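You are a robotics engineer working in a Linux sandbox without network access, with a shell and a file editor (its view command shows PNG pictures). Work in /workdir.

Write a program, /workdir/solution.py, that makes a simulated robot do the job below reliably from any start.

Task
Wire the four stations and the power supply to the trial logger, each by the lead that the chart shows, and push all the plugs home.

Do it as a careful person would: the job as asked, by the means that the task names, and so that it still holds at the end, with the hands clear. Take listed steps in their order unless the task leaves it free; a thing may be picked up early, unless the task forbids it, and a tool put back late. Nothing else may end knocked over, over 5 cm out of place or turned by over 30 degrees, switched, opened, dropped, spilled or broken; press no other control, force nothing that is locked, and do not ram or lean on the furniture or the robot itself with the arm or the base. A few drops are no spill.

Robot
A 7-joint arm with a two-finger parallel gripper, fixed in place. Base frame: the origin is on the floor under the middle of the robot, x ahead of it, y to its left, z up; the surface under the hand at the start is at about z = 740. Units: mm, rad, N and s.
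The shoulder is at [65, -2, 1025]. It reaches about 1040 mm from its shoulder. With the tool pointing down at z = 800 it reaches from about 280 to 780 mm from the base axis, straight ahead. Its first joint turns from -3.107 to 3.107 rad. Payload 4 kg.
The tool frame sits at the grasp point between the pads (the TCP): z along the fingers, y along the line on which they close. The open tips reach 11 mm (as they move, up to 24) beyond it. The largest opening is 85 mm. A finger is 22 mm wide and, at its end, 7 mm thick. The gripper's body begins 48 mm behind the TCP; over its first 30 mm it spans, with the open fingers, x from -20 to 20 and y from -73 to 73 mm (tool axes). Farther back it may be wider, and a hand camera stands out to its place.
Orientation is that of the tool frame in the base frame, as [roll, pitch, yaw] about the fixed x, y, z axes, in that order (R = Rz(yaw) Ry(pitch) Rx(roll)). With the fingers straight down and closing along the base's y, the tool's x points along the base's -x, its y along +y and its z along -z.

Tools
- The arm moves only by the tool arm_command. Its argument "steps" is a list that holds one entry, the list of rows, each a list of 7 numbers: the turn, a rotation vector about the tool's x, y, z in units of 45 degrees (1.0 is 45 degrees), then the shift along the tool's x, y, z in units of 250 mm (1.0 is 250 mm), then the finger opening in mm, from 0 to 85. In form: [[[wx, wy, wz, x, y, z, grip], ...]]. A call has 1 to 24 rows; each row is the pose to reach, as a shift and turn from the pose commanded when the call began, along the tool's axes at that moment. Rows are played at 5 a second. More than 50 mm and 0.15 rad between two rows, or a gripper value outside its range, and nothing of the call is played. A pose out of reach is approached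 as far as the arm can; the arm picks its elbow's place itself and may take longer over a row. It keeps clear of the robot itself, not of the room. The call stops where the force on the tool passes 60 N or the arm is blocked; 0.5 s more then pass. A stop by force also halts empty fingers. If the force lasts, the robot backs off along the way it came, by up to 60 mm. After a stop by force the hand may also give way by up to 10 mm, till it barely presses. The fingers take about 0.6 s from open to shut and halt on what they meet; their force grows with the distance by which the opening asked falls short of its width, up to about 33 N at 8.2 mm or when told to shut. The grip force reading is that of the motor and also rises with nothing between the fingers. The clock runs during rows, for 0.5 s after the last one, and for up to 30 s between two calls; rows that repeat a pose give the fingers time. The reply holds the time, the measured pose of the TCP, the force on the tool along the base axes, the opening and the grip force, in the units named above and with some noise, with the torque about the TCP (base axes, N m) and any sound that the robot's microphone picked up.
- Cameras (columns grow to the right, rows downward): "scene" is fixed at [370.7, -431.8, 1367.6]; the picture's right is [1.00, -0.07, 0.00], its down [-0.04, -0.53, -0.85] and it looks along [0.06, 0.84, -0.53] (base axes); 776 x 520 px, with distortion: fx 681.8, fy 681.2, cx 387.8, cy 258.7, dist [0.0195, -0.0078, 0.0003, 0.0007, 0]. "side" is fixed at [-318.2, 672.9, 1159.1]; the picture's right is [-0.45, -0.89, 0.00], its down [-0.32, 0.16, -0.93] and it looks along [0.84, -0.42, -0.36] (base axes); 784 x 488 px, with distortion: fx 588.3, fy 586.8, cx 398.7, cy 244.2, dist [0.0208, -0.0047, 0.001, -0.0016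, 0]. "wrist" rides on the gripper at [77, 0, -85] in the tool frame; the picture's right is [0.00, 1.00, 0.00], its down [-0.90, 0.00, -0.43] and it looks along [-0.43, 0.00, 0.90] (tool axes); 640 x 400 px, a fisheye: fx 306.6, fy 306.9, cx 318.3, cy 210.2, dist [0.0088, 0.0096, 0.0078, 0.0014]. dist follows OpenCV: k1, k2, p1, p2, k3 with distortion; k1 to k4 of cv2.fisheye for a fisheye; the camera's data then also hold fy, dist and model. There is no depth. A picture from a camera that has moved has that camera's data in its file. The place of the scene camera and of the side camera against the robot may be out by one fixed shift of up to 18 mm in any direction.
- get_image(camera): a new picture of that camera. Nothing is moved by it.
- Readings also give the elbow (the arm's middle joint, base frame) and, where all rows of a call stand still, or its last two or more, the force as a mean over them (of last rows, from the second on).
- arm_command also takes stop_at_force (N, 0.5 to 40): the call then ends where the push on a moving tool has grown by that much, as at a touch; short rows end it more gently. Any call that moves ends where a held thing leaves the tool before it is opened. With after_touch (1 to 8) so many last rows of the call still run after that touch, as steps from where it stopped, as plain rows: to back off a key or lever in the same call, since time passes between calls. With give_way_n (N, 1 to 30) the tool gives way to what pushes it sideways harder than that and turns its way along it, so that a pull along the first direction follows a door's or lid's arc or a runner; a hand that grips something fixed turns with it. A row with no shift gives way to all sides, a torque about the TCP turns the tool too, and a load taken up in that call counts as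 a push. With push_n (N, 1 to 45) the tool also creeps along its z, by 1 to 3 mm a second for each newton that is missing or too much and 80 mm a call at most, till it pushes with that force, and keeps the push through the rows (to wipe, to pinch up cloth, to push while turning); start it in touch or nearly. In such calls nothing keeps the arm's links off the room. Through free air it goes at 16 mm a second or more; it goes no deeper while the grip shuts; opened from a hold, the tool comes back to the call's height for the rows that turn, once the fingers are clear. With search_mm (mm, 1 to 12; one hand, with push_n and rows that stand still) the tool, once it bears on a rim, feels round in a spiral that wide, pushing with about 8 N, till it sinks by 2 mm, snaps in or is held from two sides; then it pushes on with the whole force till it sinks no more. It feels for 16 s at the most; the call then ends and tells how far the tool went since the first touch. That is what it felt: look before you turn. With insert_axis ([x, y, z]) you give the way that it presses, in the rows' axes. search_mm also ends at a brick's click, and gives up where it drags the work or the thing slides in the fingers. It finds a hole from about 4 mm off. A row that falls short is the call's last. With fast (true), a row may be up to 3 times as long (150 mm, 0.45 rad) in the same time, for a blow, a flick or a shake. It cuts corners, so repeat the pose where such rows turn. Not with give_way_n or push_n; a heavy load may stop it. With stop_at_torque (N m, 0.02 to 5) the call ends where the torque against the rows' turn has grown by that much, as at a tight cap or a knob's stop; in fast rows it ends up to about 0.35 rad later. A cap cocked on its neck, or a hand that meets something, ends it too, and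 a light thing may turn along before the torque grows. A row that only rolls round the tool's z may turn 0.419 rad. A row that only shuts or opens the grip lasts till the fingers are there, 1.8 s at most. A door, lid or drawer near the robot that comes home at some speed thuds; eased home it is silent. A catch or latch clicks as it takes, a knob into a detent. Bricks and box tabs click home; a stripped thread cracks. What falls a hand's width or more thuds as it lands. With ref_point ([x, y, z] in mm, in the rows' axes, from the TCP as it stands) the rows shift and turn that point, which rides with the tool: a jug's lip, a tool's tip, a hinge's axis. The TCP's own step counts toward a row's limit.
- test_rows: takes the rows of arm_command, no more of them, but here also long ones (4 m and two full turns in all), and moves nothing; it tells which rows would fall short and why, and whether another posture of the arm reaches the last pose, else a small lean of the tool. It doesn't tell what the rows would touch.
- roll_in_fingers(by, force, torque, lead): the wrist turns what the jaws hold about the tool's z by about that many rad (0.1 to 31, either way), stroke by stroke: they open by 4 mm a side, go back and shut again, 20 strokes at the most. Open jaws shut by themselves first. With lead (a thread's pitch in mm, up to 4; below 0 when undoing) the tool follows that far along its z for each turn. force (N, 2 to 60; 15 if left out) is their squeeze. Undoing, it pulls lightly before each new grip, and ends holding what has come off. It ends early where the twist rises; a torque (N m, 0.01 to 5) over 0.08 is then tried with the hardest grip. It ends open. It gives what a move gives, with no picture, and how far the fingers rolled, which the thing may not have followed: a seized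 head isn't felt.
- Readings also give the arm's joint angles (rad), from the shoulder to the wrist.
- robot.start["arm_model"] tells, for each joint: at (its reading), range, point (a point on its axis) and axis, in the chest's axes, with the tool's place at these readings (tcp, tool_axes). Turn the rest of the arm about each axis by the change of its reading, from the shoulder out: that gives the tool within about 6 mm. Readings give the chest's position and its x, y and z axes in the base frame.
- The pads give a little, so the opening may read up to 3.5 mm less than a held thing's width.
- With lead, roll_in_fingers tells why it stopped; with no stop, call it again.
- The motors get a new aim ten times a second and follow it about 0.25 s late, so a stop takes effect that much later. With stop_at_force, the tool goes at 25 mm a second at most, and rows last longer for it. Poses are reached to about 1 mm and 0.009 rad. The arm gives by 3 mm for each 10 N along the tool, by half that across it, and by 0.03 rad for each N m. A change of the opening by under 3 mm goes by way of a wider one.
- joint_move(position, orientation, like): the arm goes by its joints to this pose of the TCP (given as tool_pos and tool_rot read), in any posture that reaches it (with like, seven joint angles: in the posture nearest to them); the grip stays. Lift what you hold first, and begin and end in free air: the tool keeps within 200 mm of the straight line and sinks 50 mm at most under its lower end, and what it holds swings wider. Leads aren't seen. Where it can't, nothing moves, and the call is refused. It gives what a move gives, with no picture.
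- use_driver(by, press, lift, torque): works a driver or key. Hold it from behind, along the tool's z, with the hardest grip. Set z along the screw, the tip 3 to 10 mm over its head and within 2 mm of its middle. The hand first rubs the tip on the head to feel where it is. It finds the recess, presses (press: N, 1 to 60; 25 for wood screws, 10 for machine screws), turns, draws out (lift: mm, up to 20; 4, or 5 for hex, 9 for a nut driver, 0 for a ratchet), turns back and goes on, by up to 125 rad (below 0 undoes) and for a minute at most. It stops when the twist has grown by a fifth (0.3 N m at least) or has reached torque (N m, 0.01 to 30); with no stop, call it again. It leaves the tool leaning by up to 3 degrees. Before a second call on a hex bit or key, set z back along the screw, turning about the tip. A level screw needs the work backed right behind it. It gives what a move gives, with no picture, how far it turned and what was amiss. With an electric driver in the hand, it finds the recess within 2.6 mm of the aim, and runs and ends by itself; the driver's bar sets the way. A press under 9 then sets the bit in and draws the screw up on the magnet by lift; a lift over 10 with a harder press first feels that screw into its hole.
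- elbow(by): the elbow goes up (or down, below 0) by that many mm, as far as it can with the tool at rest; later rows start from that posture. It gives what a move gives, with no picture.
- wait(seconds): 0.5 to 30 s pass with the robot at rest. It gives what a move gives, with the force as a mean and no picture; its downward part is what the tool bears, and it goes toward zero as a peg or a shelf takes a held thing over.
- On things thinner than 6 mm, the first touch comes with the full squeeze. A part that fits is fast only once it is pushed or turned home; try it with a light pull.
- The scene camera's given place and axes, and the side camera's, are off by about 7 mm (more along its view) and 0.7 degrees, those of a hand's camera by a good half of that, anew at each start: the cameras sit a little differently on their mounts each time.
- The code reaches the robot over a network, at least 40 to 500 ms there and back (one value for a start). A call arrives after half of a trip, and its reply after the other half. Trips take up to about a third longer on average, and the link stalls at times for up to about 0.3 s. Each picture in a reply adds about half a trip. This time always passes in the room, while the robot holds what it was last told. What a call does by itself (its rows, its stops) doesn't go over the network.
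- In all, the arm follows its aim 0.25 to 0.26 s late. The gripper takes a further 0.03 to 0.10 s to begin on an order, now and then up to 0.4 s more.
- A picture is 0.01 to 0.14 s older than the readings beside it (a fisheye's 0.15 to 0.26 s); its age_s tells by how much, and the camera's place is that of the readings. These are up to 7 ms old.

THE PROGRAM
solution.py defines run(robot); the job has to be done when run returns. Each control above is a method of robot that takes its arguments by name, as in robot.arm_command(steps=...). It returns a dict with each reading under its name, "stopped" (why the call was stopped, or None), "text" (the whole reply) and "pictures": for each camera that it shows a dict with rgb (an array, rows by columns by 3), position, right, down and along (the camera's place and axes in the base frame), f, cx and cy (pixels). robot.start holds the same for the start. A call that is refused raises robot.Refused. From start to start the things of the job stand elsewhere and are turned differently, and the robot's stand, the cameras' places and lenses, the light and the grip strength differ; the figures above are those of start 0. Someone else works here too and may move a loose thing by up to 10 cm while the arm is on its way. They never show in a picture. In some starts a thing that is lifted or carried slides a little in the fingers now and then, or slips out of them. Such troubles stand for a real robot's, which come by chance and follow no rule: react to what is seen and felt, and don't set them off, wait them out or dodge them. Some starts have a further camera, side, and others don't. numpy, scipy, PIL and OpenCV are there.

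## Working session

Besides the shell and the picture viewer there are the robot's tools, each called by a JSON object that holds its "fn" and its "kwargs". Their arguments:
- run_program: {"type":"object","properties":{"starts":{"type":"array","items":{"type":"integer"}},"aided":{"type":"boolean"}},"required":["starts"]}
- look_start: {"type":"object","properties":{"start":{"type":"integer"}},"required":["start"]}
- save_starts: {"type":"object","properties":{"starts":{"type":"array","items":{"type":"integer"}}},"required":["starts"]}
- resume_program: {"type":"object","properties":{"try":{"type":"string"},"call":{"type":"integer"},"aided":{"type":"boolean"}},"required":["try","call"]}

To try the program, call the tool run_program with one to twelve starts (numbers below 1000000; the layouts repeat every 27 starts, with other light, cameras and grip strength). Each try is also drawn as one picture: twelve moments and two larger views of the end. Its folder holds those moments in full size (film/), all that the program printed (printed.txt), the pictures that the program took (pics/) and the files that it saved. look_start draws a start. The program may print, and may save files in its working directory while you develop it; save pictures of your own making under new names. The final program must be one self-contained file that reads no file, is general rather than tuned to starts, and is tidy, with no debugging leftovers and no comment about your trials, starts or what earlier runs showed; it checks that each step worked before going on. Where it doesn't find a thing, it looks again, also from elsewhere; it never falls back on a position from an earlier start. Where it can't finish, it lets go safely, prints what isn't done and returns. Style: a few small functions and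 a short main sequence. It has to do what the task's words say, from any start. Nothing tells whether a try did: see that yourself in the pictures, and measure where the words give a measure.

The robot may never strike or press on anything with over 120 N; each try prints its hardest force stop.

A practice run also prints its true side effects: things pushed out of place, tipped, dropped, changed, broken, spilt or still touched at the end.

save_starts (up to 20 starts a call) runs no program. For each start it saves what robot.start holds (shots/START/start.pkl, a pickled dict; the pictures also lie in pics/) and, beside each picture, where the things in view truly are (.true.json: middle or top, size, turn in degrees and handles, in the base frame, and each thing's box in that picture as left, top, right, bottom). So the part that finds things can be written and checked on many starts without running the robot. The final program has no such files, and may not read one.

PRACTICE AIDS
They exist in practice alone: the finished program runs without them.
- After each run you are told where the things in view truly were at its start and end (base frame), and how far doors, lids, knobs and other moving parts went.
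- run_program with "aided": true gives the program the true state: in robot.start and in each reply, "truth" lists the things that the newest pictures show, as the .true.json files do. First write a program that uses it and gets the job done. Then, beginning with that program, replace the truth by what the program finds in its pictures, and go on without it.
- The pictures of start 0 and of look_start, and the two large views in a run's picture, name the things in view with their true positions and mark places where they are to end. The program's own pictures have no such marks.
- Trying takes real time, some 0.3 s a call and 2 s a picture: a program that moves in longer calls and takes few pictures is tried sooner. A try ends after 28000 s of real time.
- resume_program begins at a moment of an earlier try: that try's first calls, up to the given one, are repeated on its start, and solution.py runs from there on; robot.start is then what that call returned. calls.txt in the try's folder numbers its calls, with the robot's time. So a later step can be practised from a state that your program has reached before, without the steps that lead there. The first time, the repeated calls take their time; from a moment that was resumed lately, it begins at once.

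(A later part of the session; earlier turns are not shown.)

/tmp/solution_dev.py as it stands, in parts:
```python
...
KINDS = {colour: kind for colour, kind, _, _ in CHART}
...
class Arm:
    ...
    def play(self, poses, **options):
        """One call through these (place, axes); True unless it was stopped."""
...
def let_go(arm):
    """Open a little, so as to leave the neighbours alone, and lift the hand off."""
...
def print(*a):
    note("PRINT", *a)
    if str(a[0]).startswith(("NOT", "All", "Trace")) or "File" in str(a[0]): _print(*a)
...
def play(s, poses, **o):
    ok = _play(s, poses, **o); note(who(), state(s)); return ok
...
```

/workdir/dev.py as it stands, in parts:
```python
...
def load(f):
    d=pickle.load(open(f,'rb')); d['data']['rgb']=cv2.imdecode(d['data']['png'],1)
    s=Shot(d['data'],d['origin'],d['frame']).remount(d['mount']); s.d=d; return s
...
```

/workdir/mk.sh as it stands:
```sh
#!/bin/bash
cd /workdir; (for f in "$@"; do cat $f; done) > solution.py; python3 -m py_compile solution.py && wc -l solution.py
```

{"fn": "run_program", "kwargs": {"starts": [340,341,346,324,326,328,332,333,334,339,343,344], "aided": false}}

```text
start 340: the program ran to its end; ended at 798 s after 295 calls; force stops 0; side effects: none; picture: runs/021_start340/film.png
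truly, at the start (base frame, mm): red lead middle [240.0, 438.0, 742.0]; red plug middle [334.0, 310.0, 747.0], turned -138.0 degrees; red plug middle [360.0, 334.0, 747.0], turned -138.0 degrees; yellow lead middle [235.0, 567.0, 742.0]; yellow plug middle [310.0, 427.0, 747.0], turned -145.0 degrees; yellow plug middle [340.0, 448.0, 747.0], turned -145.0 degrees; green lead middle [197.0, 374.0, 742.0]; green plug middle [289.0, 244.0, 747.0], turned -138.0 degrees; green plug middle [316.0, 268.0, 747.0], turned -138.0 degrees; blue lead middle [439.0, 69.0, 742.0]; blue plug middle [345.0, 184.0, 746.0], turned 32.0 degrees; blue plug middle [376.0, 203.0, 746.0], turned 32.0 degrees; white lead middle [613.0, 130.0, 742.0]; white plug middle [476.0, 171.0, 747.0], turned 79.0 degrees; white plug middle [483.0, 206.0, 747.0], turned 79.0 degrees; wiring chart middle [580.0, 609.0, 873.0], turned -51.0 degrees
truly, at the end (base frame, mm): red lead middle [229.0, 385.0, 757.0]; red plug middle [274.0, 563.0, 780.0], turned -45.0 degrees; red plug middle [385.0, 357.0, 780.0], turned -45.0 degrees; yellow lead middle [259.0, 323.0, 757.0]; yellow plug middle [414.0, 329.0, 780.0], turned -45.0 degrees; yellow plug middle [344.0, 493.0, 780.0], turned -45.0 degrees; green lead middle [453.0, 133.0, 758.0]; green plug middle [631.0, 206.0, 780.0], turned -45.0 degrees; green plug middle [442.0, 300.0, 780.0], turned -45.0 degrees; blue lead middle [522.0, 121.0, 763.0]; blue plug middle [463.0, 263.0, 780.0], turned -43.0 degrees; blue plug middle [693.0, 128.0, 780.0], turned -47.0 degrees; white lead middle [611.0, 91.0, 761.0]; white plug middle [764.0, 57.0, 780.0], turned -45.0 degrees; white plug middle [491.0, 236.0, 781.0], turned -44.0 degrees; wiring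 chart middle [580.0, 609.0, 873.0], turned -51.0 degrees
white plug is home in POWER
white plug is home in DC IN
blue plug is home in DATA
will try again: the blue lead slipped out of the fingers
blue plug brought into the open
blue plug is home in READER
green plug is home in FORCE
green plug is home in CH 3
red plug is home in TOUCH
red plug is home in CH 1
yellow plug is home in CH 2
yellow plug brought into the open
yellow plug is home in ROTARY
All ten plugs are home.

start 341: the program ran to its end; ended at 659 s after 255 calls; force stops 0; side effects: none; picture: runs/021_start341/film.png
truly, at the start (base frame, mm): red lead middle [334.0, 405.0, 743.0]; red plug middle [427.0, 281.0, 747.0], turned -144.0 degrees; red plug middle [458.0, 300.0, 747.0], turned -137.0 degrees; yellow lead middle [319.0, 533.0, 742.0]; yellow plug middle [419.0, 409.0, 747.0], turned -135.0 degrees; yellow plug middle [444.0, 435.0, 747.0], turned -135.0 degrees; green lead middle [290.0, 395.0, 743.0]; green plug middle [354.0, 243.0, 747.0], turned -150.0 degrees; green plug middle [380.0, 270.0, 747.0], turned -156.0 degrees; blue lead middle [575.0, 24.0, 743.0]; blue plug middle [468.0, 122.0, 746.0], turned 40.0 degrees; blue plug middle [490.0, 150.0, 746.0], turned 36.0 degrees; white lead middle [620.0, 36.0, 743.0]; white plug middle [539.0, 161.0, 747.0], turned 33.0 degrees; white plug middle [571.0, 175.0, 747.0], turned 26.0 degrees
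truly, at the end (base frame, mm): red lead middle [321.0, 339.0, 756.0]; red plug middle [491.0, 322.0, 780.0], turned -45.0 degrees; red plug middle [380.0, 528.0, 780.0], turned -45.0 degrees; yellow lead middle [365.0, 286.0, 757.0]; yellow plug middle [520.0, 293.0, 780.0], turned -45.0 degrees; yellow plug middle [450.0, 457.0, 780.0], turned -45.0 degrees; green lead middle [544.0, 114.0, 756.0]; green plug middle [737.0, 171.0, 780.0], turned -45.0 degrees; green plug middle [548.0, 265.0, 780.0], turned -45.0 degrees; blue lead middle [649.0, 87.0, 759.0]; blue plug middle [570.0, 226.0, 779.0], turned -36.0 degrees; blue plug middle [798.0, 93.0, 781.0], turned -51.0 degrees; white lead middle [685.0, 43.0, 756.0]; white plug middle [871.0, 23.0, 780.0], turned -46.0 degrees; white plug middle [597.0, 201.0, 780.0], turned -44.0 degrees; wiring chart middle [765.0, 549.0, 873.0], turned -61.0 degrees
white plug is home in POWER
white plug is home in DC IN
blue plug is home in DATA
blue plug is home in READER
green plug is home in FORCE
green plug is home in CH 3
red plug is home in TOUCH
red plug is home in CH 1
yellow plug is home in CH 2
yellow plug brought into the open
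yellow plug is home in ROTARY
All ten plugs are home.

start 346: the program ran to its end; ended at 665 s after 231 calls; force stops 0; side effects: none; picture: runs/021_start346/film.png
truly, at the start (base frame, mm): red lead middle [301.0, 507.0, 742.0]; red plug middle [398.0, 381.0, 747.0], turned -136.0 degrees; red plug middle [423.0, 406.0, 747.0], turned -136.0 degrees; yellow lead middle [313.0, 605.0, 742.0]; yellow plug middle [403.0, 474.0, 747.0], turned -139.0 degrees; yellow plug middle [430.0, 498.0, 747.0], turned -139.0 degrees; green lead middle [200.0, 444.0, 742.0]; green plug middle [321.0, 341.0, 747.0], turned -124.0 degrees; green plug middle [341.0, 371.0, 747.0], turned -124.0 degrees; blue lead middle [540.0, 58.0, 728.0]; blue plug middle [483.0, 194.0, 746.0], turned 15.0 degrees; blue plug middle [518.0, 203.0, 746.0], turned 15.0 degrees; white lead middle [648.0, 185.0, 742.0]; white plug middle [525.0, 269.0, 747.0], turned 49.0 degrees; white plug middle [549.0, 296.0, 747.0], turned 49.0 degrees
truly, at the end (base frame, mm): red lead middle [286.0, 445.0, 756.0]; red plug middle [456.0, 428.0, 780.0], turned -45.0 degrees; red plug middle [344.0, 634.0, 780.0], turned -45.0 degrees; yellow lead middle [331.0, 393.0, 757.0]; yellow plug middle [484.0, 400.0, 780.0], turned -45.0 degrees; yellow plug middle [415.0, 563.0, 780.0], turned -44.0 degrees; green lead middle [522.0, 205.0, 759.0]; green plug middle [701.0, 277.0, 780.0], turned -45.0 degrees; green plug middle [513.0, 371.0, 780.0], turned -44.0 degrees; blue lead middle [571.0, 164.0, 757.0]; blue plug middle [533.0, 334.0, 780.0], turned -43.0 degrees; blue plug middle [764.0, 199.0, 781.0], turned -46.0 degrees; white lead middle [672.0, 150.0, 763.0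]; white plug middle [835.0, 128.0, 781.0], turned -45.0 degrees; white plug middle [562.0, 307.0, 781.0], turned -44.0 degrees; wiring chart middle [711.0, 641.0, 873.0], turned -35.0 degrees
white plug is home in POWER
white plug is home in DC IN
blue plug is home in DATA
blue plug is home in READER
green plug is home in FORCE
green plug is home in CH 3
red plug is home in TOUCH
red plug is home in CH 1
yellow plug is home in CH 2
yellow plug is home in ROTARY
All ten plugs are home.

start 324: the program ran to its end; ended at 683 s after 257 calls; force stops 0; side effects: none; picture: runs/021_start324/film.png
truly, at the start (base frame, mm): red lead middle [260.0, 497.0, 742.0]; red plug middle [349.0, 365.0, 747.0], turned -139.0 degrees; red plug middle [376.0, 389.0, 747.0], turned -139.0 degrees; yellow lead middle [234.0, 637.0, 742.0]; yellow plug middle [310.0, 498.0, 747.0], turned -145.0 degrees; yellow plug middle [340.0, 519.0, 747.0], turned -145.0 degrees; green lead middle [186.0, 429.0, 742.0]; green plug middle [297.0, 315.0, 747.0], turned -129.0 degrees; green plug middle [320.0, 343.0, 747.0], turned -129.0 degrees; blue lead middle [474.0, 123.0, 742.0]; blue plug middle [362.0, 221.0, 746.0], turned 42.0 degrees; blue plug middle [389.0, 245.0, 746.0], turned 41.0 degrees; white lead middle [677.0, 163.0, 742.0]; white plug middle [558.0, 240.0, 747.0], turned 64.0 degrees; white plug middle [573.0, 272.0, 747.0], turned 64.0 degrees
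truly, at the end (base frame, mm): red lead middle [230.0, 458.0, 756.0]; red plug middle [274.0, 634.0, 780.0], turned -45.0 degrees; red plug middle [385.0, 428.0, 780.0], turned -45.0 degrees; yellow lead middle [259.0, 395.0, 755.0]; yellow plug middle [414.0, 400.0, 780.0], turned -45.0 degrees; yellow plug middle [344.0, 564.0, 780.0], turned -45.0 degrees; green lead middle [452.0, 204.0, 758.0]; green plug middle [631.0, 277.0, 780.0], turned -45.0 degrees; green plug middle [442.0, 371.0, 780.0], turned -45.0 degrees; blue lead middle [561.0, 194.0, 767.0]; blue plug middle [464.0, 332.0, 780.0], turned -37.0 degrees; blue plug middle [693.0, 198.0, 781.0], turned -46.0 degrees; white lead middle [558.0, 127.0, 758.0]; white plug middle [491.0, 307.0, 780.0], turned -43.0 degrees; white plug middle [765.0, 128.0, 780.0], turned -45.0 degrees; wiring chart middle [705.0, 558.0, 873.0], turned -52.0 degrees
white plug is home in DC IN
white plug is home in POWER
blue plug is home in DATA
blue plug is home in READER
green plug is home in FORCE
green plug is home in CH 3
red plug is home in TOUCH
red plug is home in CH 1
yellow plug is home in CH 2
yellow plug brought into the open
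yellow plug is home in ROTARY
All ten plugs are home.

start 326: the program ran to its end; ended at 699 s after 258 calls; force stops 0; side effects: none; picture: runs/021_start326/film.png
truly, at the start (base frame, mm): red lead middle [368.0, 348.0, 742.0]; red plug middle [480.0, 236.0, 747.0], turned -129.0 degrees; red plug middle [502.0, 264.0, 747.0], turned -129.0 degrees; yellow lead middle [307.0, 492.0, 742.0]; yellow plug middle [419.0, 380.0, 747.0], turned -129.0 degrees; yellow plug middle [442.0, 408.0, 747.0], turned -129.0 degrees; green lead middle [282.0, 292.0, 742.0]; green plug middle [404.0, 189.0, 747.0], turned -124.0 degrees; green plug middle [424.0, 219.0, 747.0], turned -124.0 degrees; blue lead middle [642.0, -14.0, 742.0]; blue plug middle [519.0, 69.0, 746.0], turned 49.0 degrees; blue plug middle [543.0, 96.0, 746.0], turned 49.0 degrees; white lead middle [700.0, 75.0, 742.0]; white plug middle [567.0, 141.0, 747.0], turned 57.0 degrees; white plug middle [587.0, 171.0, 747.0], turned 57.0 degrees
truly, at the end (base frame, mm): red lead middle [336.0, 352.0, 756.0]; red plug middle [380.0, 528.0, 780.0], turned -45.0 degrees; red plug middle [491.0, 322.0, 780.0], turned -45.0 degrees; yellow lead middle [365.0, 289.0, 756.0]; yellow plug middle [520.0, 293.0, 780.0], turned -45.0 degrees; yellow plug middle [450.0, 457.0, 780.0], turned -45.0 degrees; green lead middle [558.0, 98.0, 759.0]; green plug middle [737.0, 171.0, 780.0], turned -45.0 degrees; green plug middle [548.0, 265.0, 780.0], turned -44.0 degrees; blue lead middle [607.0, 59.0, 756.0]; blue plug middle [568.0, 228.0, 779.0], turned -43.0 degrees; blue plug middle [799.0, 93.0, 781.0], turned -46.0 degrees; white lead middle [714.0, 49.0, 760.0]; white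 plug middle [870.0, 23.0, 780.0], turned -47.0 degrees; white plug middle [597.0, 200.0, 781.0], turned -44.0 degrees; wiring chart middle [747.0, 521.0, 873.0], turned -49.0 degrees
white plug is home in POWER
white plug is home in DC IN
blue plug is home in DATA
blue plug is home in READER
green plug is home in FORCE
red plug is home in TOUCH
green plug is home in CH 3
red plug is home in CH 1
yellow plug is home in CH 2
yellow plug brought into the open
yellow plug is home in ROTARY
All ten plugs are home.

start 328: the program ran to its end; ended at 717 s after 278 calls; force stops 0; side effects: none; picture: runs/021_start328/film.png
truly, at the start (base frame, mm): red lead middle [221.0, 450.0, 743.0]; red plug middle [316.0, 322.0, 747.0], turned -137.0 degrees; red plug middle [341.0, 348.0, 747.0], turned -136.0 degrees; yellow lead middle [188.0, 546.0, 743.0]; yellow plug middle [298.0, 434.0, 747.0], turned -129.0 degrees; yellow plug middle [322.0, 461.0, 747.0], turned -128.0 degrees; green lead middle [178.0, 391.0, 742.0]; green plug middle [265.0, 257.0, 747.0], turned -141.0 degrees; green plug middle [293.0, 280.0, 747.0], turned -141.0 degrees; blue lead middle [514.0, 58.0, 742.0]; blue plug middle [388.0, 136.0, 746.0], turned 61.0 degrees; blue plug middle [413.0, 166.0, 746.0], turned 50.0 degrees; white lead middle [624.0, 57.0, 742.0]; white plug middle [533.0, 174.0, 747.0], turned 29.0 degrees; white plug middle [566.0, 194.0, 747.0], turned 31.0 degrees
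truly, at the end (base frame, mm): red lead middle [240.0, 367.0, 758.0]; red plug middle [385.0, 357.0, 780.0], turned -45.0 degrees; red plug middle [274.0, 563.0, 780.0], turned -45.0 degrees; yellow lead middle [260.0, 373.0, 760.0]; yellow plug middle [344.0, 493.0, 780.0], turned -45.0 degrees; yellow plug middle [414.0, 329.0, 780.0], turned -45.0 degrees; green lead middle [451.0, 134.0, 758.0]; green plug middle [631.0, 206.0, 780.0], turned -45.0 degrees; green plug middle [442.0, 300.0, 780.0], turned -45.0 degrees; blue lead middle [521.0, 121.0, 766.0]; blue plug middle [463.0, 263.0, 780.0], turned -42.0 degrees; blue plug middle [692.0, 128.0, 780.0], turned -49.0 degrees; white lead middle [557.0, 57.0, 756.0]; white plug middle [491.0, 237.0, 780.0], turned -45.0 degrees; white plug middle [765.0, 58.0, 780.0], turned -45.0 degrees; wiring chart middle [638.0, 565.0, 873.0], turned -61.0 degrees
white plug is home in POWER
white plug is home in DC IN
blue plug is home in DATA
blue plug is home in READER
green plug is home in FORCE
green plug is home in CH 3
red plug is home in TOUCH
red plug is home in CH 1
will try again: the fingers did not get down beside the lead
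yellow plug brought into the open
yellow plug is home in ROTARY
yellow plug is home in CH 2
All ten plugs are home.

start 332: the program ran to its end; ended at 669 s after 248 calls; force stops 0; side effects: none; picture: runs/021_start332/film.png
truly, at the start (base frame, mm): red lead middle [298.0, 385.0, 742.0]; red plug middle [392.0, 257.0, 747.0], turned -137.0 degrees; red plug middle [419.0, 281.0, 747.0], turned -137.0 degrees; yellow lead middle [248.0, 533.0, 742.0]; yellow plug middle [330.0, 397.0, 747.0], turned -142.0 degrees; yellow plug middle [358.0, 419.0, 747.0], turned -142.0 degrees; green lead middle [242.0, 306.0, 742.0]; green plug middle [355.0, 193.0, 747.0], turned -128.0 degrees; green plug middle [377.0, 222.0, 747.0], turned -128.0 degrees; blue lead middle [541.0, 15.0, 742.0]; blue plug middle [423.0, 105.0, 746.0], turned 46.0 degrees; blue plug middle [448.0, 131.0, 746.0], turned 46.0 degrees; white lead middle [600.0, 127.0, 742.0]; white plug middle [461.0, 179.0, 747.0], turned 62.0 degrees; white plug middle [478.0, 211.0, 747.0], turned 62.0 degrees
truly, at the end (base frame, mm): red lead middle [266.0, 352.0, 757.0]; red plug middle [309.0, 528.0, 780.0], turned -45.0 degrees; red plug middle [421.0, 322.0, 780.0], turned -45.0 degrees; yellow lead middle [295.0, 287.0, 756.0]; yellow plug middle [449.0, 293.0, 780.0], turned -45.0 degrees; yellow plug middle [380.0, 457.0, 780.0], turned -45.0 degrees; green lead middle [487.0, 98.0, 758.0]; green plug middle [666.0, 171.0, 780.0], turned -45.0 degrees; green plug middle [477.0, 265.0, 780.0], turned -45.0 degrees; blue lead middle [535.0, 60.0, 757.0]; blue plug middle [498.0, 229.0, 780.0], turned -44.0 degrees; blue plug middle [729.0, 93.0, 780.0], turned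 -46.0 degrees; white lead middle [651.0, 67.0, 758.0]; white plug middle [800.0, 22.0, 781.0], turned -45.0 degrees; white plug middle [526.0, 200.0, 780.0], turned -45.0 degrees; wiring chart middle [623.0, 563.0, 873.0], turned -55.0 degrees
white plug is home in POWER
white plug is home in DC IN
blue plug is home in DATA
blue plug is home in READER
green plug is home in FORCE
green plug is home in CH 3
red plug is home in TOUCH
red plug is home in CH 1
yellow plug is home in CH 2
yellow plug brought into the open
yellow plug is home in ROTARY
All ten plugs are home.

start 333: the program ran to its end; ended at 762 s after 262 calls; force stops 0; side effects: none; picture: runs/021_start333/film.png
truly, at the start (base frame, mm): red lead middle [367.0, 379.0, 742.0]; red plug middle [462.0, 255.0, 747.0], turned -144.0 degrees; red plug middle [491.0, 277.0, 747.0], turned -144.0 degrees; yellow lead middle [327.0, 500.0, 742.0]; yellow plug middle [429.0, 378.0, 747.0], turned -133.0 degrees; yellow plug middle [454.0, 404.0, 747.0], turned -133.0 degrees; green lead middle [270.0, 328.0, 742.0]; green plug middle [373.0, 206.0, 747.0], turned -134.0 degrees; green plug middle [398.0, 232.0, 747.0], turned -134.0 degrees; blue lead middle [643.0, 28.0, 742.0]; blue plug middle [509.0, 92.0, 746.0], turned 57.0 degrees; blue plug middle [528.0, 122.0, 746.0], turned 57.0 degrees; white lead middle [748.0, 38.0, 742.0]; white plug middle [650.0, 150.0, 747.0], turned 34.0 degrees; white plug middle [680.0, 170.0, 747.0], turned 34.0 degrees
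truly, at the end (base frame, mm): red lead middle [337.0, 354.0, 756.0]; red plug middle [380.0, 528.0, 780.0], turned -45.0 degrees; red plug middle [491.0, 322.0, 780.0], turned -45.0 degrees; yellow lead middle [365.0, 289.0, 756.0]; yellow plug middle [520.0, 293.0, 780.0], turned -45.0 degrees; yellow plug middle [450.0, 457.0, 780.0], turned -45.0 degrees; green lead middle [558.0, 98.0, 758.0]; green plug middle [737.0, 171.0, 780.0], turned -45.0 degrees; green plug middle [548.0, 265.0, 780.0], turned -44.0 degrees; blue lead middle [605.0, 60.0, 758.0]; blue plug middle [569.0, 229.0, 780.0], turned -44.0 degrees; blue plug middle [799.0, 92.0, 780.0], turned -47.0 degrees; white lead middle [662.0, 21.0, 757.0]; white plug middle [597.0, 201.0, 780.0], turned -44.0 degrees; white plug middle [871.0, 22.0, 780.0], turned -45.0 degrees; wiring chart middle [769.0, 543.0, 873.0], turned -51.0 degrees
white plug is home in POWER
blue plug is home in DATA
blue plug is home in READER
white plug is home in DC IN
green plug is home in FORCE
green plug is home in CH 3
red plug is home in TOUCH
red plug is home in CH 1
yellow plug is home in CH 2
yellow plug brought into the open
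yellow plug is home in ROTARY
All ten plugs are home.

start 334: the program ran to its end; ended at 656 s after 273 calls; force stops 0; side effects: none; picture: runs/021_start334/film.png
truly, at the start (base frame, mm): red lead middle [352.0, 444.0, 742.0]; red plug middle [466.0, 332.0, 747.0], turned -128.0 degrees; red plug middle [488.0, 361.0, 747.0], turned -128.0 degrees; yellow lead middle [325.0, 576.0, 742.0]; yellow plug middle [422.0, 450.0, 747.0], turned -136.0 degrees; yellow plug middle [448.0, 475.0, 747.0], turned -136.0 degrees; green lead middle [298.0, 362.0, 742.0]; green plug middle [411.0, 250.0, 747.0], turned -128.0 degrees; green plug middle [433.0, 279.0, 747.0], turned -128.0 degrees; blue lead middle [616.0, 40.0, 742.0]; blue plug middle [513.0, 147.0, 746.0], turned 37.0 degrees; blue plug middle [541.0, 168.0, 746.0], turned 37.0 degrees; white lead middle [755.0, 105.0, 742.0]; white plug middle [651.0, 210.0, 747.0], turned 38.0 degrees; white plug middle [679.0, 232.0, 747.0], turned 38.0 degrees
truly, at the end (base frame, mm): red lead middle [336.0, 422.0, 756.0]; red plug middle [380.0, 599.0, 780.0], turned -45.0 degrees; red plug middle [491.0, 392.0, 780.0], turned -45.0 degrees; yellow lead middle [365.0, 360.0, 756.0]; yellow plug middle [520.0, 364.0, 780.0], turned -45.0 degrees; yellow plug middle [450.0, 528.0, 780.0], turned -45.0 degrees; green lead middle [559.0, 169.0, 758.0]; green plug middle [737.0, 242.0, 780.0], turned -45.0 degrees; green plug middle [548.0, 336.0, 780.0], turned -45.0 degrees; blue lead middle [606.0, 130.0, 758.0]; blue plug middle [569.0, 300.0, 780.0], turned -44.0 degrees; blue plug middle [799.0, 163.0, 780.0], turned -46.0 degrees; white lead middle [662.0, 92.0, 757.0];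 white plug middle [597.0, 271.0, 781.0], turned -44.0 degrees; white plug middle [871.0, 93.0, 780.0], turned -45.0 degrees; wiring chart middle [803.0, 564.0, 873.0], turned -59.0 degrees
white plug is home in POWER
white plug is home in DC IN
blue plug is home in DATA
blue plug brought into the open
blue plug is home in READER
green plug is home in FORCE
green plug is home in CH 3
red plug is home in TOUCH
red plug is home in CH 1
yellow plug is home in CH 2
yellow plug brought into the open
yellow plug is home in ROTARY
All ten plugs are home.

start 339: the program ran to its end; ended at 684 s after 260 calls; force stops 0; side effects: none; picture: runs/021_start339/film.png
truly, at the start (base frame, mm): red lead middle [288.0, 376.0, 743.0]; red plug middle [389.0, 252.0, 747.0], turned -137.0 degrees; red plug middle [412.0, 279.0, 747.0], turned -135.0 degrees; yellow lead middle [282.0, 521.0, 742.0]; yellow plug middle [352.0, 384.0, 747.0], turned -157.0 degrees; yellow plug middle [385.0, 398.0, 747.0], turned -157.0 degrees; green lead middle [282.0, 329.0, 743.0]; green plug middle [350.0, 184.0, 747.0], turned -149.0 degrees; green plug middle [381.0, 205.0, 747.0], turned -146.0 degrees; blue lead middle [511.0, -21.0, 741.0]; blue plug middle [423.0, 99.0, 746.0], turned 29.0 degrees; blue plug middle [455.0, 117.0, 746.0], turned 29.0 degrees; white lead middle [607.0, 87.0, 742.0]; white plug middle [482.0, 167.0, 747.0], turned 50.0 degrees; white plug middle [506.0, 195.0, 747.0], turned 50.0 degrees
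truly, at the end (base frame, mm): red lead middle [262.0, 348.0, 757.0]; red plug middle [309.0, 528.0, 780.0], turned -45.0 degrees; red plug middle [421.0, 322.0, 780.0], turned -45.0 degrees; yellow lead middle [300.0, 280.0, 756.0]; yellow plug middle [449.0, 293.0, 780.0], turned -45.0 degrees; yellow plug middle [380.0, 457.0, 780.0], turned -45.0 degrees; green lead middle [464.0, 126.0, 757.0]; green plug middle [666.0, 171.0, 780.0], turned -45.0 degrees; green plug middle [477.0, 265.0, 780.0], turned -45.0 degrees; blue lead middle [536.0, 58.0, 756.0]; blue plug middle [498.0, 228.0, 780.0], turned -43.0 degrees; blue plug middle [728.0, 92.0, 780.0], turned -45.0 degrees; white lead middle [644.0, 50.0, 760.0]; white plug middle [800.0, 22.0, 781.0], turned -45.0 degrees; white plug middle [527.0, 201.0, 780.0], turned -44.0 degrees; two-way radio middle [435.0, 930.0, 832.0], turned -35.0 degrees
white plug is home in POWER
white plug is home in DC IN
blue plug is home in DATA
blue plug is home in READER
green plug is home in FORCE
green plug is home in CH 3
red plug is home in CH 1
red plug is home in TOUCH
yellow plug is home in CH 2
yellow plug brought into the open
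yellow plug is home in ROTARY
All ten plugs are home.

start 343: the program ran to its end; ended at 706 s after 263 calls; force stops 0; side effects: none; picture: runs/021_start343/film.png
truly, at the start (base frame, mm): red lead middle [276.0, 544.0, 742.0]; red plug middle [370.0, 415.0, 747.0], turned -138.0 degrees; red plug middle [396.0, 440.0, 747.0], turned -138.0 degrees; yellow lead middle [390.0, 479.0, 744.0]; yellow plug middle [462.0, 342.0, 747.0], turned -115.0 degrees; yellow plug middle [477.0, 375.0, 747.0], turned -115.0 degrees; green lead middle [196.0, 475.0, 742.0]; green plug middle [310.0, 363.0, 747.0], turned -128.0 degrees; green plug middle [332.0, 391.0, 747.0], turned -128.0 degrees; blue lead middle [625.0, 105.0, 744.0]; blue plug middle [489.0, 179.0, 746.0], turned 57.0 degrees; blue plug middle [519.0, 197.0, 747.0], turned 61.0 degrees; white lead middle [590.0, 97.0, 743.0]; white plug middle [554.0, 240.0, 747.0], turned 13.0 degrees; white plug middle [591.0, 246.0, 747.0], turned 13.0 degrees
truly, at the end (base frame, mm): red lead middle [304.0, 453.0, 755.0]; red plug middle [344.0, 634.0, 780.0], turned -45.0 degrees; red plug middle [456.0, 428.0, 780.0], turned -45.0 degrees; yellow lead middle [332.0, 451.0, 761.0]; yellow plug middle [415.0, 563.0, 780.0], turned -45.0 degrees; yellow plug middle [484.0, 400.0, 780.0], turned -45.0 degrees; green lead middle [523.0, 205.0, 757.0]; green plug middle [701.0, 277.0, 780.0], turned -45.0 degrees; green plug middle [513.0, 371.0, 780.0], turned -44.0 degrees; blue lead middle [649.0, 184.0, 762.0]; blue plug middle [534.0, 335.0, 780.0], turned -44.0 degrees; blue plug middle [764.0, 199.0, 781.0], turned -46.0 degrees; white lead middle [625.0, 133.0, 756.0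]; white plug middle [562.0, 307.0, 781.0], turned -157.0 degrees; white plug middle [835.0, 129.0, 780.0], turned -47.0 degrees; wiring chart middle [785.0, 602.0, 873.0], turned -28.0 degrees
white plug is home in POWER
blue plug is home in DATA
blue plug is home in READER
white plug brought into the open
white plug is home in DC IN
green plug is home in FORCE
red plug is home in TOUCH
yellow plug is home in ROTARY
green plug is home in CH 3
red plug is home in CH 1
yellow plug is home in CH 2
All ten plugs are home.

start 344: the program ran to its end; ended at 1257 s after 463 calls; force stops 0; side effects: none; picture: runs/021_start344/film.png
truly, at the start (base frame, mm): red lead middle [296.0, 458.0, 744.0]; red plug middle [419.0, 365.0, 747.0], turned -118.0 degrees; red plug middle [444.0, 391.0, 747.0], turned -119.0 degrees; yellow lead middle [312.0, 602.0, 742.0]; yellow plug middle [409.0, 476.0, 747.0], turned -136.0 degrees; yellow plug middle [435.0, 501.0, 747.0], turned -136.0 degrees; green lead middle [324.0, 460.0, 745.0]; green plug middle [357.0, 311.0, 747.0], turned -154.0 degrees; green plug middle [404.0, 317.0, 747.0], turned -145.0 degrees; blue lead middle [671.0, 84.0, 742.0]; blue plug middle [540.0, 155.0, 746.0], turned 54.0 degrees; blue plug middle [561.0, 184.0, 746.0], turned 54.0 degrees; white lead middle [716.0, 142.0, 742.0]; white plug middle [617.0, 253.0, 747.0], turned 35.0 degrees; white plug middle [647.0, 273.0, 747.0], turned 35.0 degrees
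truly, at the end (base frame, mm): red lead middle [293.0, 438.0, 753.0]; red plug middle [456.0, 428.0, 780.0], turned -45.0 degrees; red plug middle [344.0, 634.0, 780.0], turned -45.0 degrees; yellow lead middle [338.0, 412.0, 753.0]; yellow plug middle [415.0, 564.0, 780.0], turned -45.0 degrees; yellow plug middle [484.0, 399.0, 780.0], turned -45.0 degrees; green lead middle [501.0, 232.0, 761.0]; green plug middle [701.0, 277.0, 780.0], turned -45.0 degrees; green plug middle [512.0, 370.0, 780.0], turned -45.0 degrees; blue lead middle [581.0, 162.0, 758.0]; blue plug middle [533.0, 335.0, 780.0], turned -45.0 degrees; blue plug middle [764.0, 199.0, 780.0], turned -45.0 degrees; white lead middle [620.0, 126.0, 757.0]; white plug middle [562.0, 306.0, 780.0], turned -42.0 degrees; white plug middle [834.0, 128.0, 780.0], turned -48.0 degrees; wiring chart middle [657.0, 657.0, 873.0], turned -50.0 degrees
white plug is home in POWER
white plug is home in DC IN
blue plug is home in READER
will try again: the fingers did not get down beside the lead
will try again: the fingers did not get down beside the lead
green plug is home in FORCE
will try again: the fingers did not get down beside the lead
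green plug is home in CH 3
blue plug brought into the open
blue plug is home in DATA
will try again: the fingers did not get down beside the lead
yellow plug is home in ROTARY
will try again: the red lead is caught on something
will try again: the red plug is not rightly in the fingers (gap 5.5 mm)
will try again: the red lead is caught on something
yellow plug brought into the open
yellow plug is home in CH 2
will try again: the red lead is caught on something
will try again: the red lead is caught on something
red plug is home in TOUCH
red plug brought into the open
red plug is home in CH 1
All ten plugs are home.
```

View /workdir/runs/021_start344/film.png

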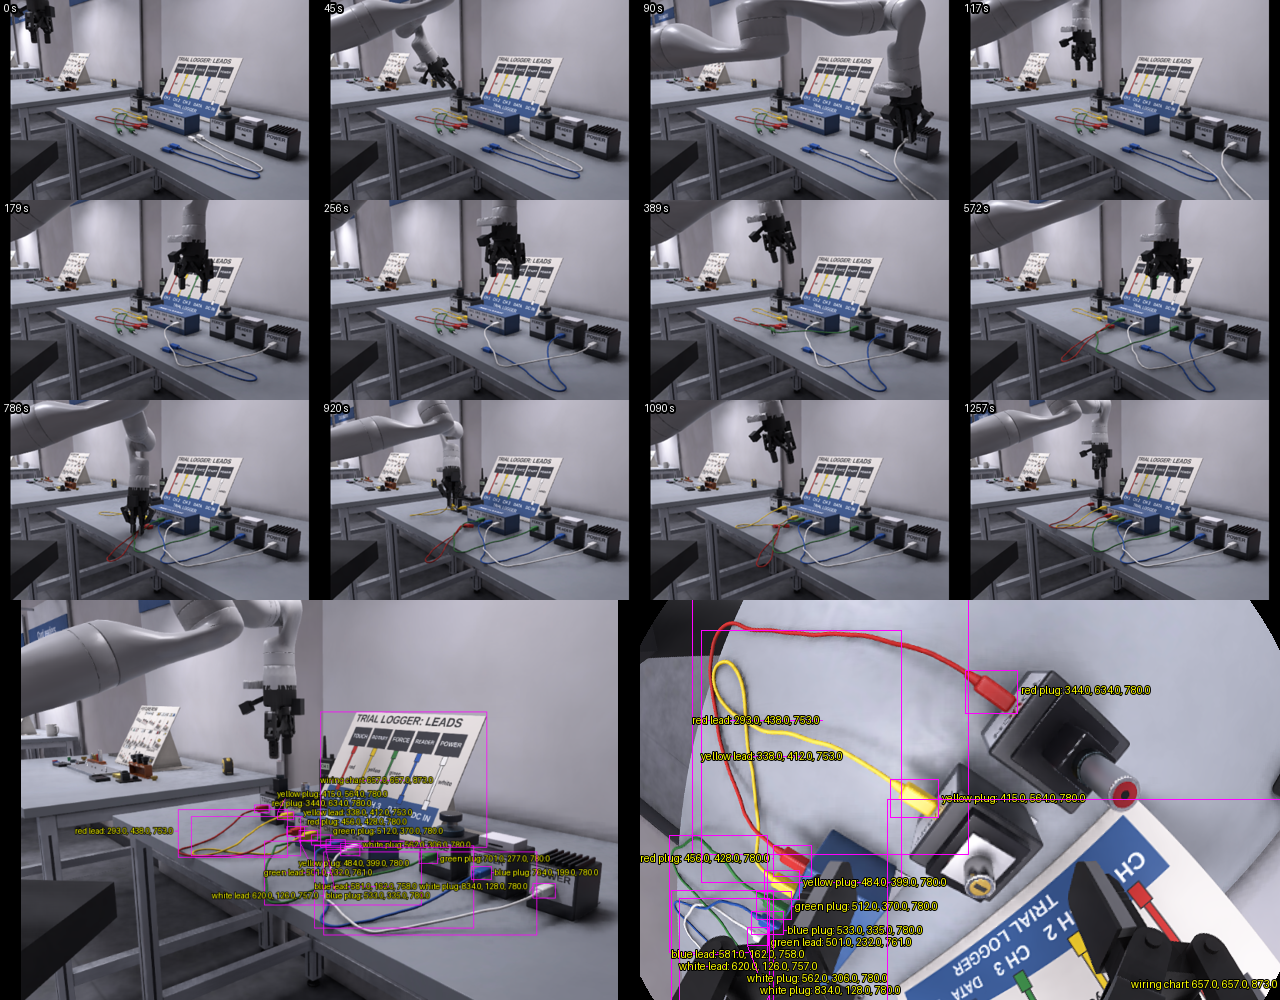

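```bash
cd /workdir && ls runs/021_start344 runs/021_start344/film; ls runs/021_start344/pics | tail -12; ls runs/021_start341/pics | tail -12; head -c 900 runs/021_start344/calls.txt; for d in runs/021_*; do echo $d snaps $(grep -c snap $d/calls.txt) pops $(grep -c ' pop' $d/calls.txt) thuds $(grep -ci thud $d/calls.txt); done
```

```text
runs/021_start344:
calls.txt
film
film.png
pics
printed.txt
solution.py

runs/021_start344/film:
00_0s.png
01_45s.png
02_90s.png
03_117s.png
04_179s.png
05_256s.png
06_389s.png
07_572s.png
08_786s.png
09_920s.png
10_1090s.png
11_1257s.png
507_wrist.json
507_wrist.png
509_wrist.json
509_wrist.png
511_wrist.json
511_wrist.png
513_wrist.json
513_wrist.png
515_wrist.json
515_wrist.png
517_wrist.json
517_wrist.png
286_wrist.json
286_wrist.png
289_wrist.json
289_wrist.png
291_wrist.json
291_wrist.png
293_wrist.json
293_wrist.png
295_wrist.json
295_wrist.png
297_wrist.json
297_wrist.png
1 15.2 s joint_move
2 16.0 s get_image
3 18.9 s joint_move
4 19.7 s get_image
5 22.1 s arm_command
6 22.9 s get_image
7 24.8 s arm_command
8 25.5 s get_image
9 27.2 s arm_command
10 28.0 s get_image
11 29.8 s arm_command
12 30.5 s get_image
13 32.2 s arm_command
14 33.0 s get_image
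15 34.7 s arm_command
16 35.5 s get_image
17 36.7 s arm_command
18 38.9 s arm_command
19 39.7 s get_image
20 40.7 s arm_command
21 44.9 s arm_command
22 45.7 s get_image
23 48.7 s arm_command
24 49.5 s get_image
25 51.2 s arm_command
26 52.0 s get_image
27 57.1 s arm_command
28 57.9 s get_image
29 63.7 s arm_command
30 64.5 s get_image
31 67.4 s arm_command
32 72.8 s arm_command
33 73.6 s arm_command
34 74.4 s arm_command
35 76.0 s arm_command
36 77.4 s arm_command
37 80.2 s arm_command
38 90.0 s arm_command
39 91.4 s arm_command
40 92.2 s arm_command
41 93.0 s arm_command
42 95.2 s arm_command
43 101.4 s arm_runs/021_start324 snaps 0 pops 0 thuds 0
runs/021_start326 snaps 0 pops 0 thuds 0
runs/021_start328 snaps 0 pops 0 thuds 0
runs/021_start332 snaps 0 pops 0 thuds 0
runs/021_start333 snaps 0 pops 0 thuds 0
runs/021_start334 snaps 0 pops 0 thuds 0
runs/021_start339 snaps 0 pops 0 thuds 0
runs/021_start340 snaps 0 pops 0 thuds 0
runs/021_start341 snaps 0 pops 0 thuds 0
runs/021_start343 snaps 0 pops 0 thuds 0
runs/021_start344 snaps 0 pops 0 thuds 0
runs/021_start346 snaps 0 pops 0 thuds 0
```

```bash
cd /workdir && python3 - <<'E'
import glob,cv2,numpy as np
rows=[]
for s in (344,341,340):
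    fs=sorted(glob.glob(f'runs/021_start{s}/pics/*_wrist.png'))[-5:-1]
    ims=[cv2.resize(cv2.imread(f)[0:300,120:520],None,fx=1.1,fy=1.1) for f in fs]
    for im,f in zip(ims,fs): cv2.putText(im,f'{s} {f[-13:-10]}',(5,15),0,0.5,(0,0,255),1)
    rows.append(np.hstack(ims))
cv2.imwrite('view/final_close.png',np.vstack(rows))
E
```

```text
(no output)
```

View /workdir/view/final_close.png

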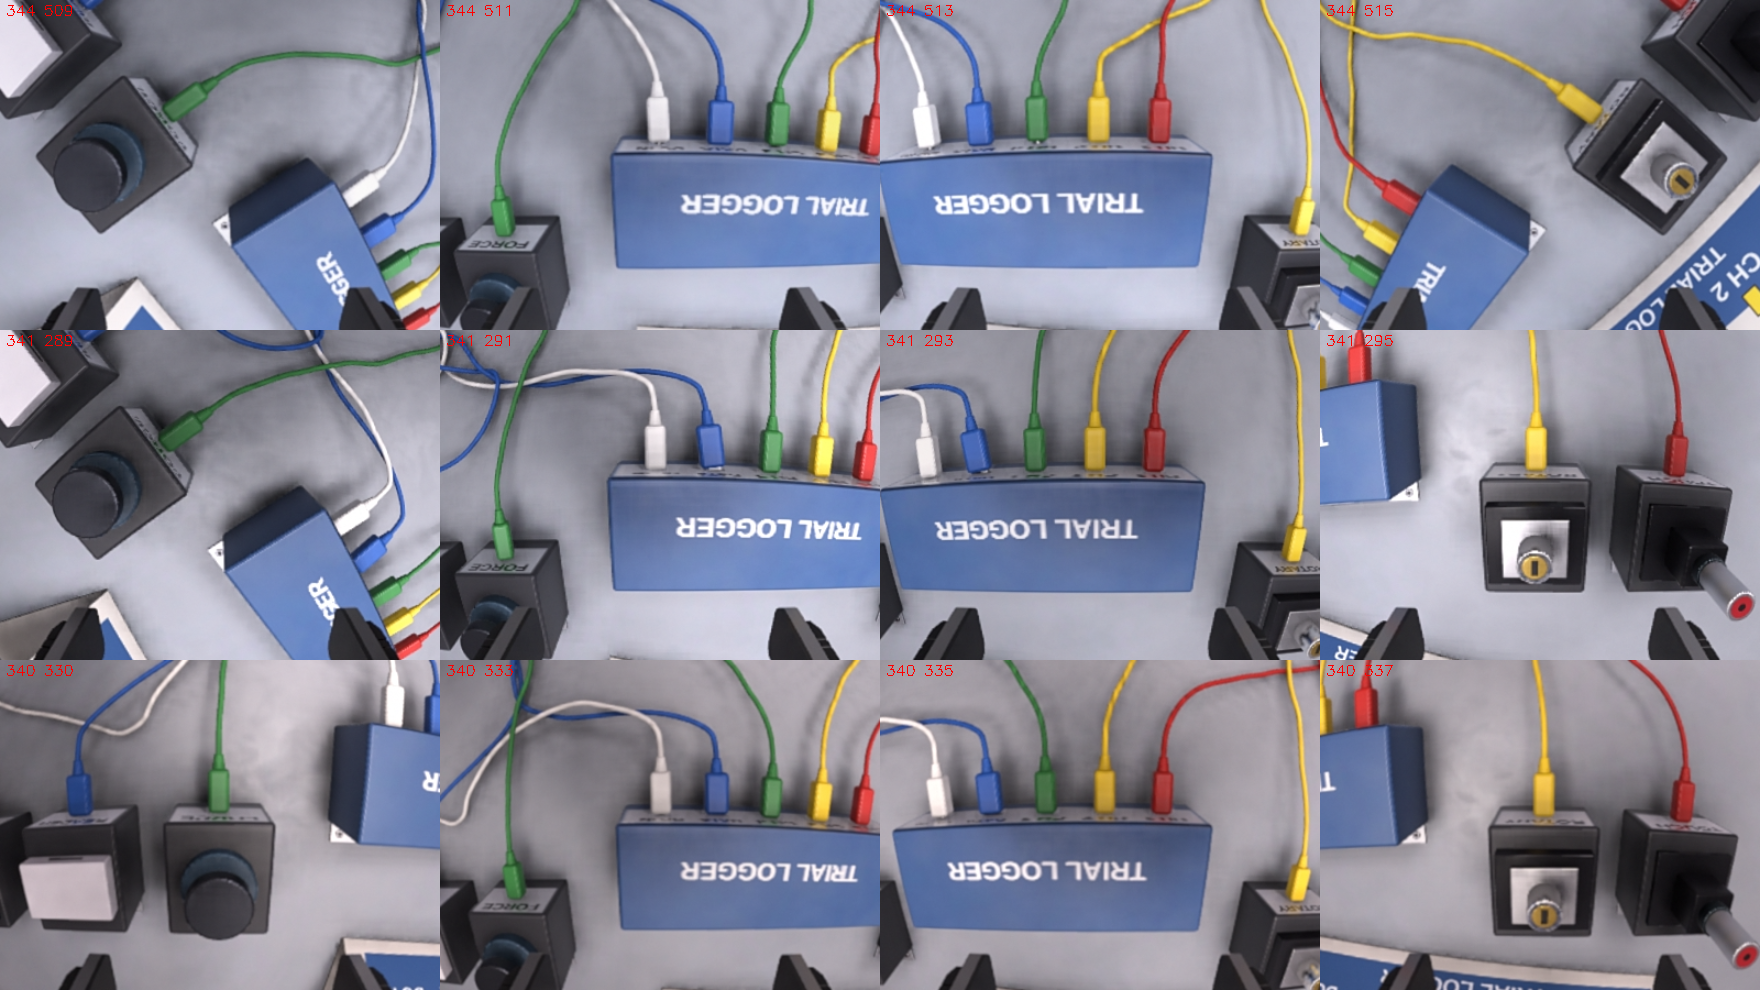

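```bash
cd /workdir && cp solution.py final_021.py && f=$(ls shots/*/pics/*wrist*.true.json shots/*/*wrist*.true.json 2>/dev/null | head -1); echo $f; python3 -c "
import json,sys
d=json.load(open('$f')); d=d['things'] if isinstance(d,dict) else d
print([t for t in d if 'plug' in t['name']][:2])"
grep -h ' OUT\|^OUT' runs/019*/log.txt runs/020*/log.txt | awk '{print $(NF-1),$NF}' | python3 -c "
import sys,collections,numpy as np
D=collections.defaultdict(list)
for l in sys.stdin:
    n,v=l.split(); v=float(v)
    if -3<v<5: D[n].append(v)
for n,v in D.items(): print(n,len(v),np.round(np.percentile(v,[0,10,50,90,100]),1))"
```

```text
shots/0/pics/000_wrist.true.json
[{'name': 'red plug', 'centre': [349.0, 365.0, 747.0], 'size': [14.0, 14.0, 70.0], 'yaw': -139.0, 'tilt': 90, 'foot_top_z': [740.0, 754.0], 'box': [325, 212, 361, 239]}, {'name': 'red plug', 'centre': [376.0, 389.0, 747.0], 'size': [14.0, 14.0, 70.0], 'yaw': -139.0, 'tilt': 90, 'foot_top_z': [740.0, 754.0], 'box': [339, 226, 375, 254]}]
POWER 19 [-2.9 -1.9 -1.2  0.4  0.8]
READER 25 [-1.7 -1.5 -0.7  0.1  0.8]
FORCE 17 [-2.7 -2.4 -2.1 -1.2 -0.7]
DATA 23 [-1.7 -1.2 -0.2  0.3  0.8]
IN 25 [-2.2 -1.5 -0.7  0.1  0.4]
3 25 [-2.2 -2.  -1.7 -1.2 -1.1]
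1 24 [-2.2 -1.8 -1.6 -1.2 -0.7]
2 25 [-2.2 -1.7 -1.2 -0.7 -0.6]
ROTARY 25 [-2.2 -1.7 -1.2 -0.9 -0.2]
TOUCH 25 [-2.2 -2.2 -1.7 -1.4 -0.8]
```

```bash
cd /workdir && cat > x6.py <<'E'


# ==== experiment: where the detent takes and lets go
_push_home = push_home
DONE = set()
def push_home(arm, socket, pos, angles):
    ok = _push_home(arm, socket, pos, angles)
    kind = KINDS[socket.colour]
    if not ok or kind in DONE:
        return ok
    DONE.add(kind)
    p0, ax = arm.pos, arm.axes
    out = open(f"detent_{socket.colour}.txt", "w")
    def step(d):
        arm.heard = ""
        arm.play([(p0 + d * Y, ax)] * 3)
        f = np.array(arm.reading.get("mean force", arm.reading["ft_force"])) @ arm.frame
        print(f"{d:.1f} {(arm.pos - p0)[1]:.2f} {f[1]:.1f} {arm.heard}", file=out, flush=True)
        return f[1], arm.heard
    d = 0
    for _ in range(40):
        d -= 0.4
        f, h = step(d)
        if "pop" in h: break
    for _ in range(4):
        d -= 0.4; step(d)
    while d < 3:
        d += 0.4
        f, h = step(d)
        if f < -20: break
    if len(DONE) == 3:
        let_go(arm)
        raise SystemError("experiment over")
    return ok
_run = run
def run(robot):
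    try: _run(robot)
    except SystemError as e: print(e)
E
./mk.sh src/*.py x6.py
```

```text
1164 solution.py
```

{"fn": "run_program", "kwargs": {"starts": [332], "aided": true}}

```text
start 332: the program ran to its end; ended at 618 s after 312 calls; force stops 0; side effects: none; picture: runs/022_start332/film.png
truly, at the start (base frame, mm): red lead middle [298.0, 385.0, 742.0]; red plug middle [392.0, 257.0, 747.0], turned -137.0 degrees; red plug middle [419.0, 281.0, 747.0], turned -137.0 degrees; yellow lead middle [248.0, 533.0, 742.0]; yellow plug middle [330.0, 397.0, 747.0], turned -142.0 degrees; yellow plug middle [358.0, 419.0, 747.0], turned -142.0 degrees; green lead middle [242.0, 306.0, 742.0]; green plug middle [355.0, 193.0, 747.0], turned -128.0 degrees; green plug middle [377.0, 222.0, 747.0], turned -128.0 degrees; blue lead middle [541.0, 15.0, 742.0]; blue plug middle [423.0, 105.0, 746.0], turned 46.0 degrees; blue plug middle [448.0, 131.0, 746.0], turned 46.0 degrees; white lead middle [600.0, 127.0, 742.0]; white plug middle [461.0, 179.0, 747.0], turned 62.0 degrees; white plug middle [478.0, 211.0, 747.0], turned 62.0 degrees
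truly, at the end (base frame, mm): red lead middle [298.0, 385.0, 742.0]; red plug middle [392.0, 257.0, 747.0], turned -138.0 degrees; red plug middle [419.0, 281.0, 747.0], turned -137.0 degrees; yellow lead middle [248.0, 533.0, 742.0]; yellow plug middle [330.0, 397.0, 747.0], turned -142.0 degrees; yellow plug middle [358.0, 419.0, 747.0], turned -142.0 degrees; green lead middle [500.0, 56.0, 750.0]; green plug middle [666.0, 171.0, 780.0], turned -45.0 degrees; green plug middle [417.0, 212.0, 747.0], turned -9.0 degrees; blue lead middle [547.0, 72.0, 757.0]; blue plug middle [729.0, 93.0, 780.0], turned -45.0 degrees; blue plug middle [498.0, 228.0, 780.0], turned -43.0 degrees; white lead middle [683.0, 79.0, 749.0]; white plug middle [800.0, 22.0, 780.0], turned -45.0 degrees; white plug middle [480.0, 207.0, 747.0], turned 55.0 degrees; wiring chart middle [623.0, 563.0, 873.0], turned -55.0 degrees
white plug is home in POWER
will try again: the white plug is not rightly in the fingers (gap 15.7 mm)
blue plug is home in READER
blue plug is home in DATA
will try again: the white plug is not where it was seen
will try again: the white plug is not where it was seen
experiment over
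```

```bash
cd /workdir && cp final_021.py solution.py && cd runs/022_start332 && paste detent_white.txt detent_blue.txt detent_green.txt | cut -c1-200 | column -t -s$'\t'
```

```text
bash: column: command not found
```

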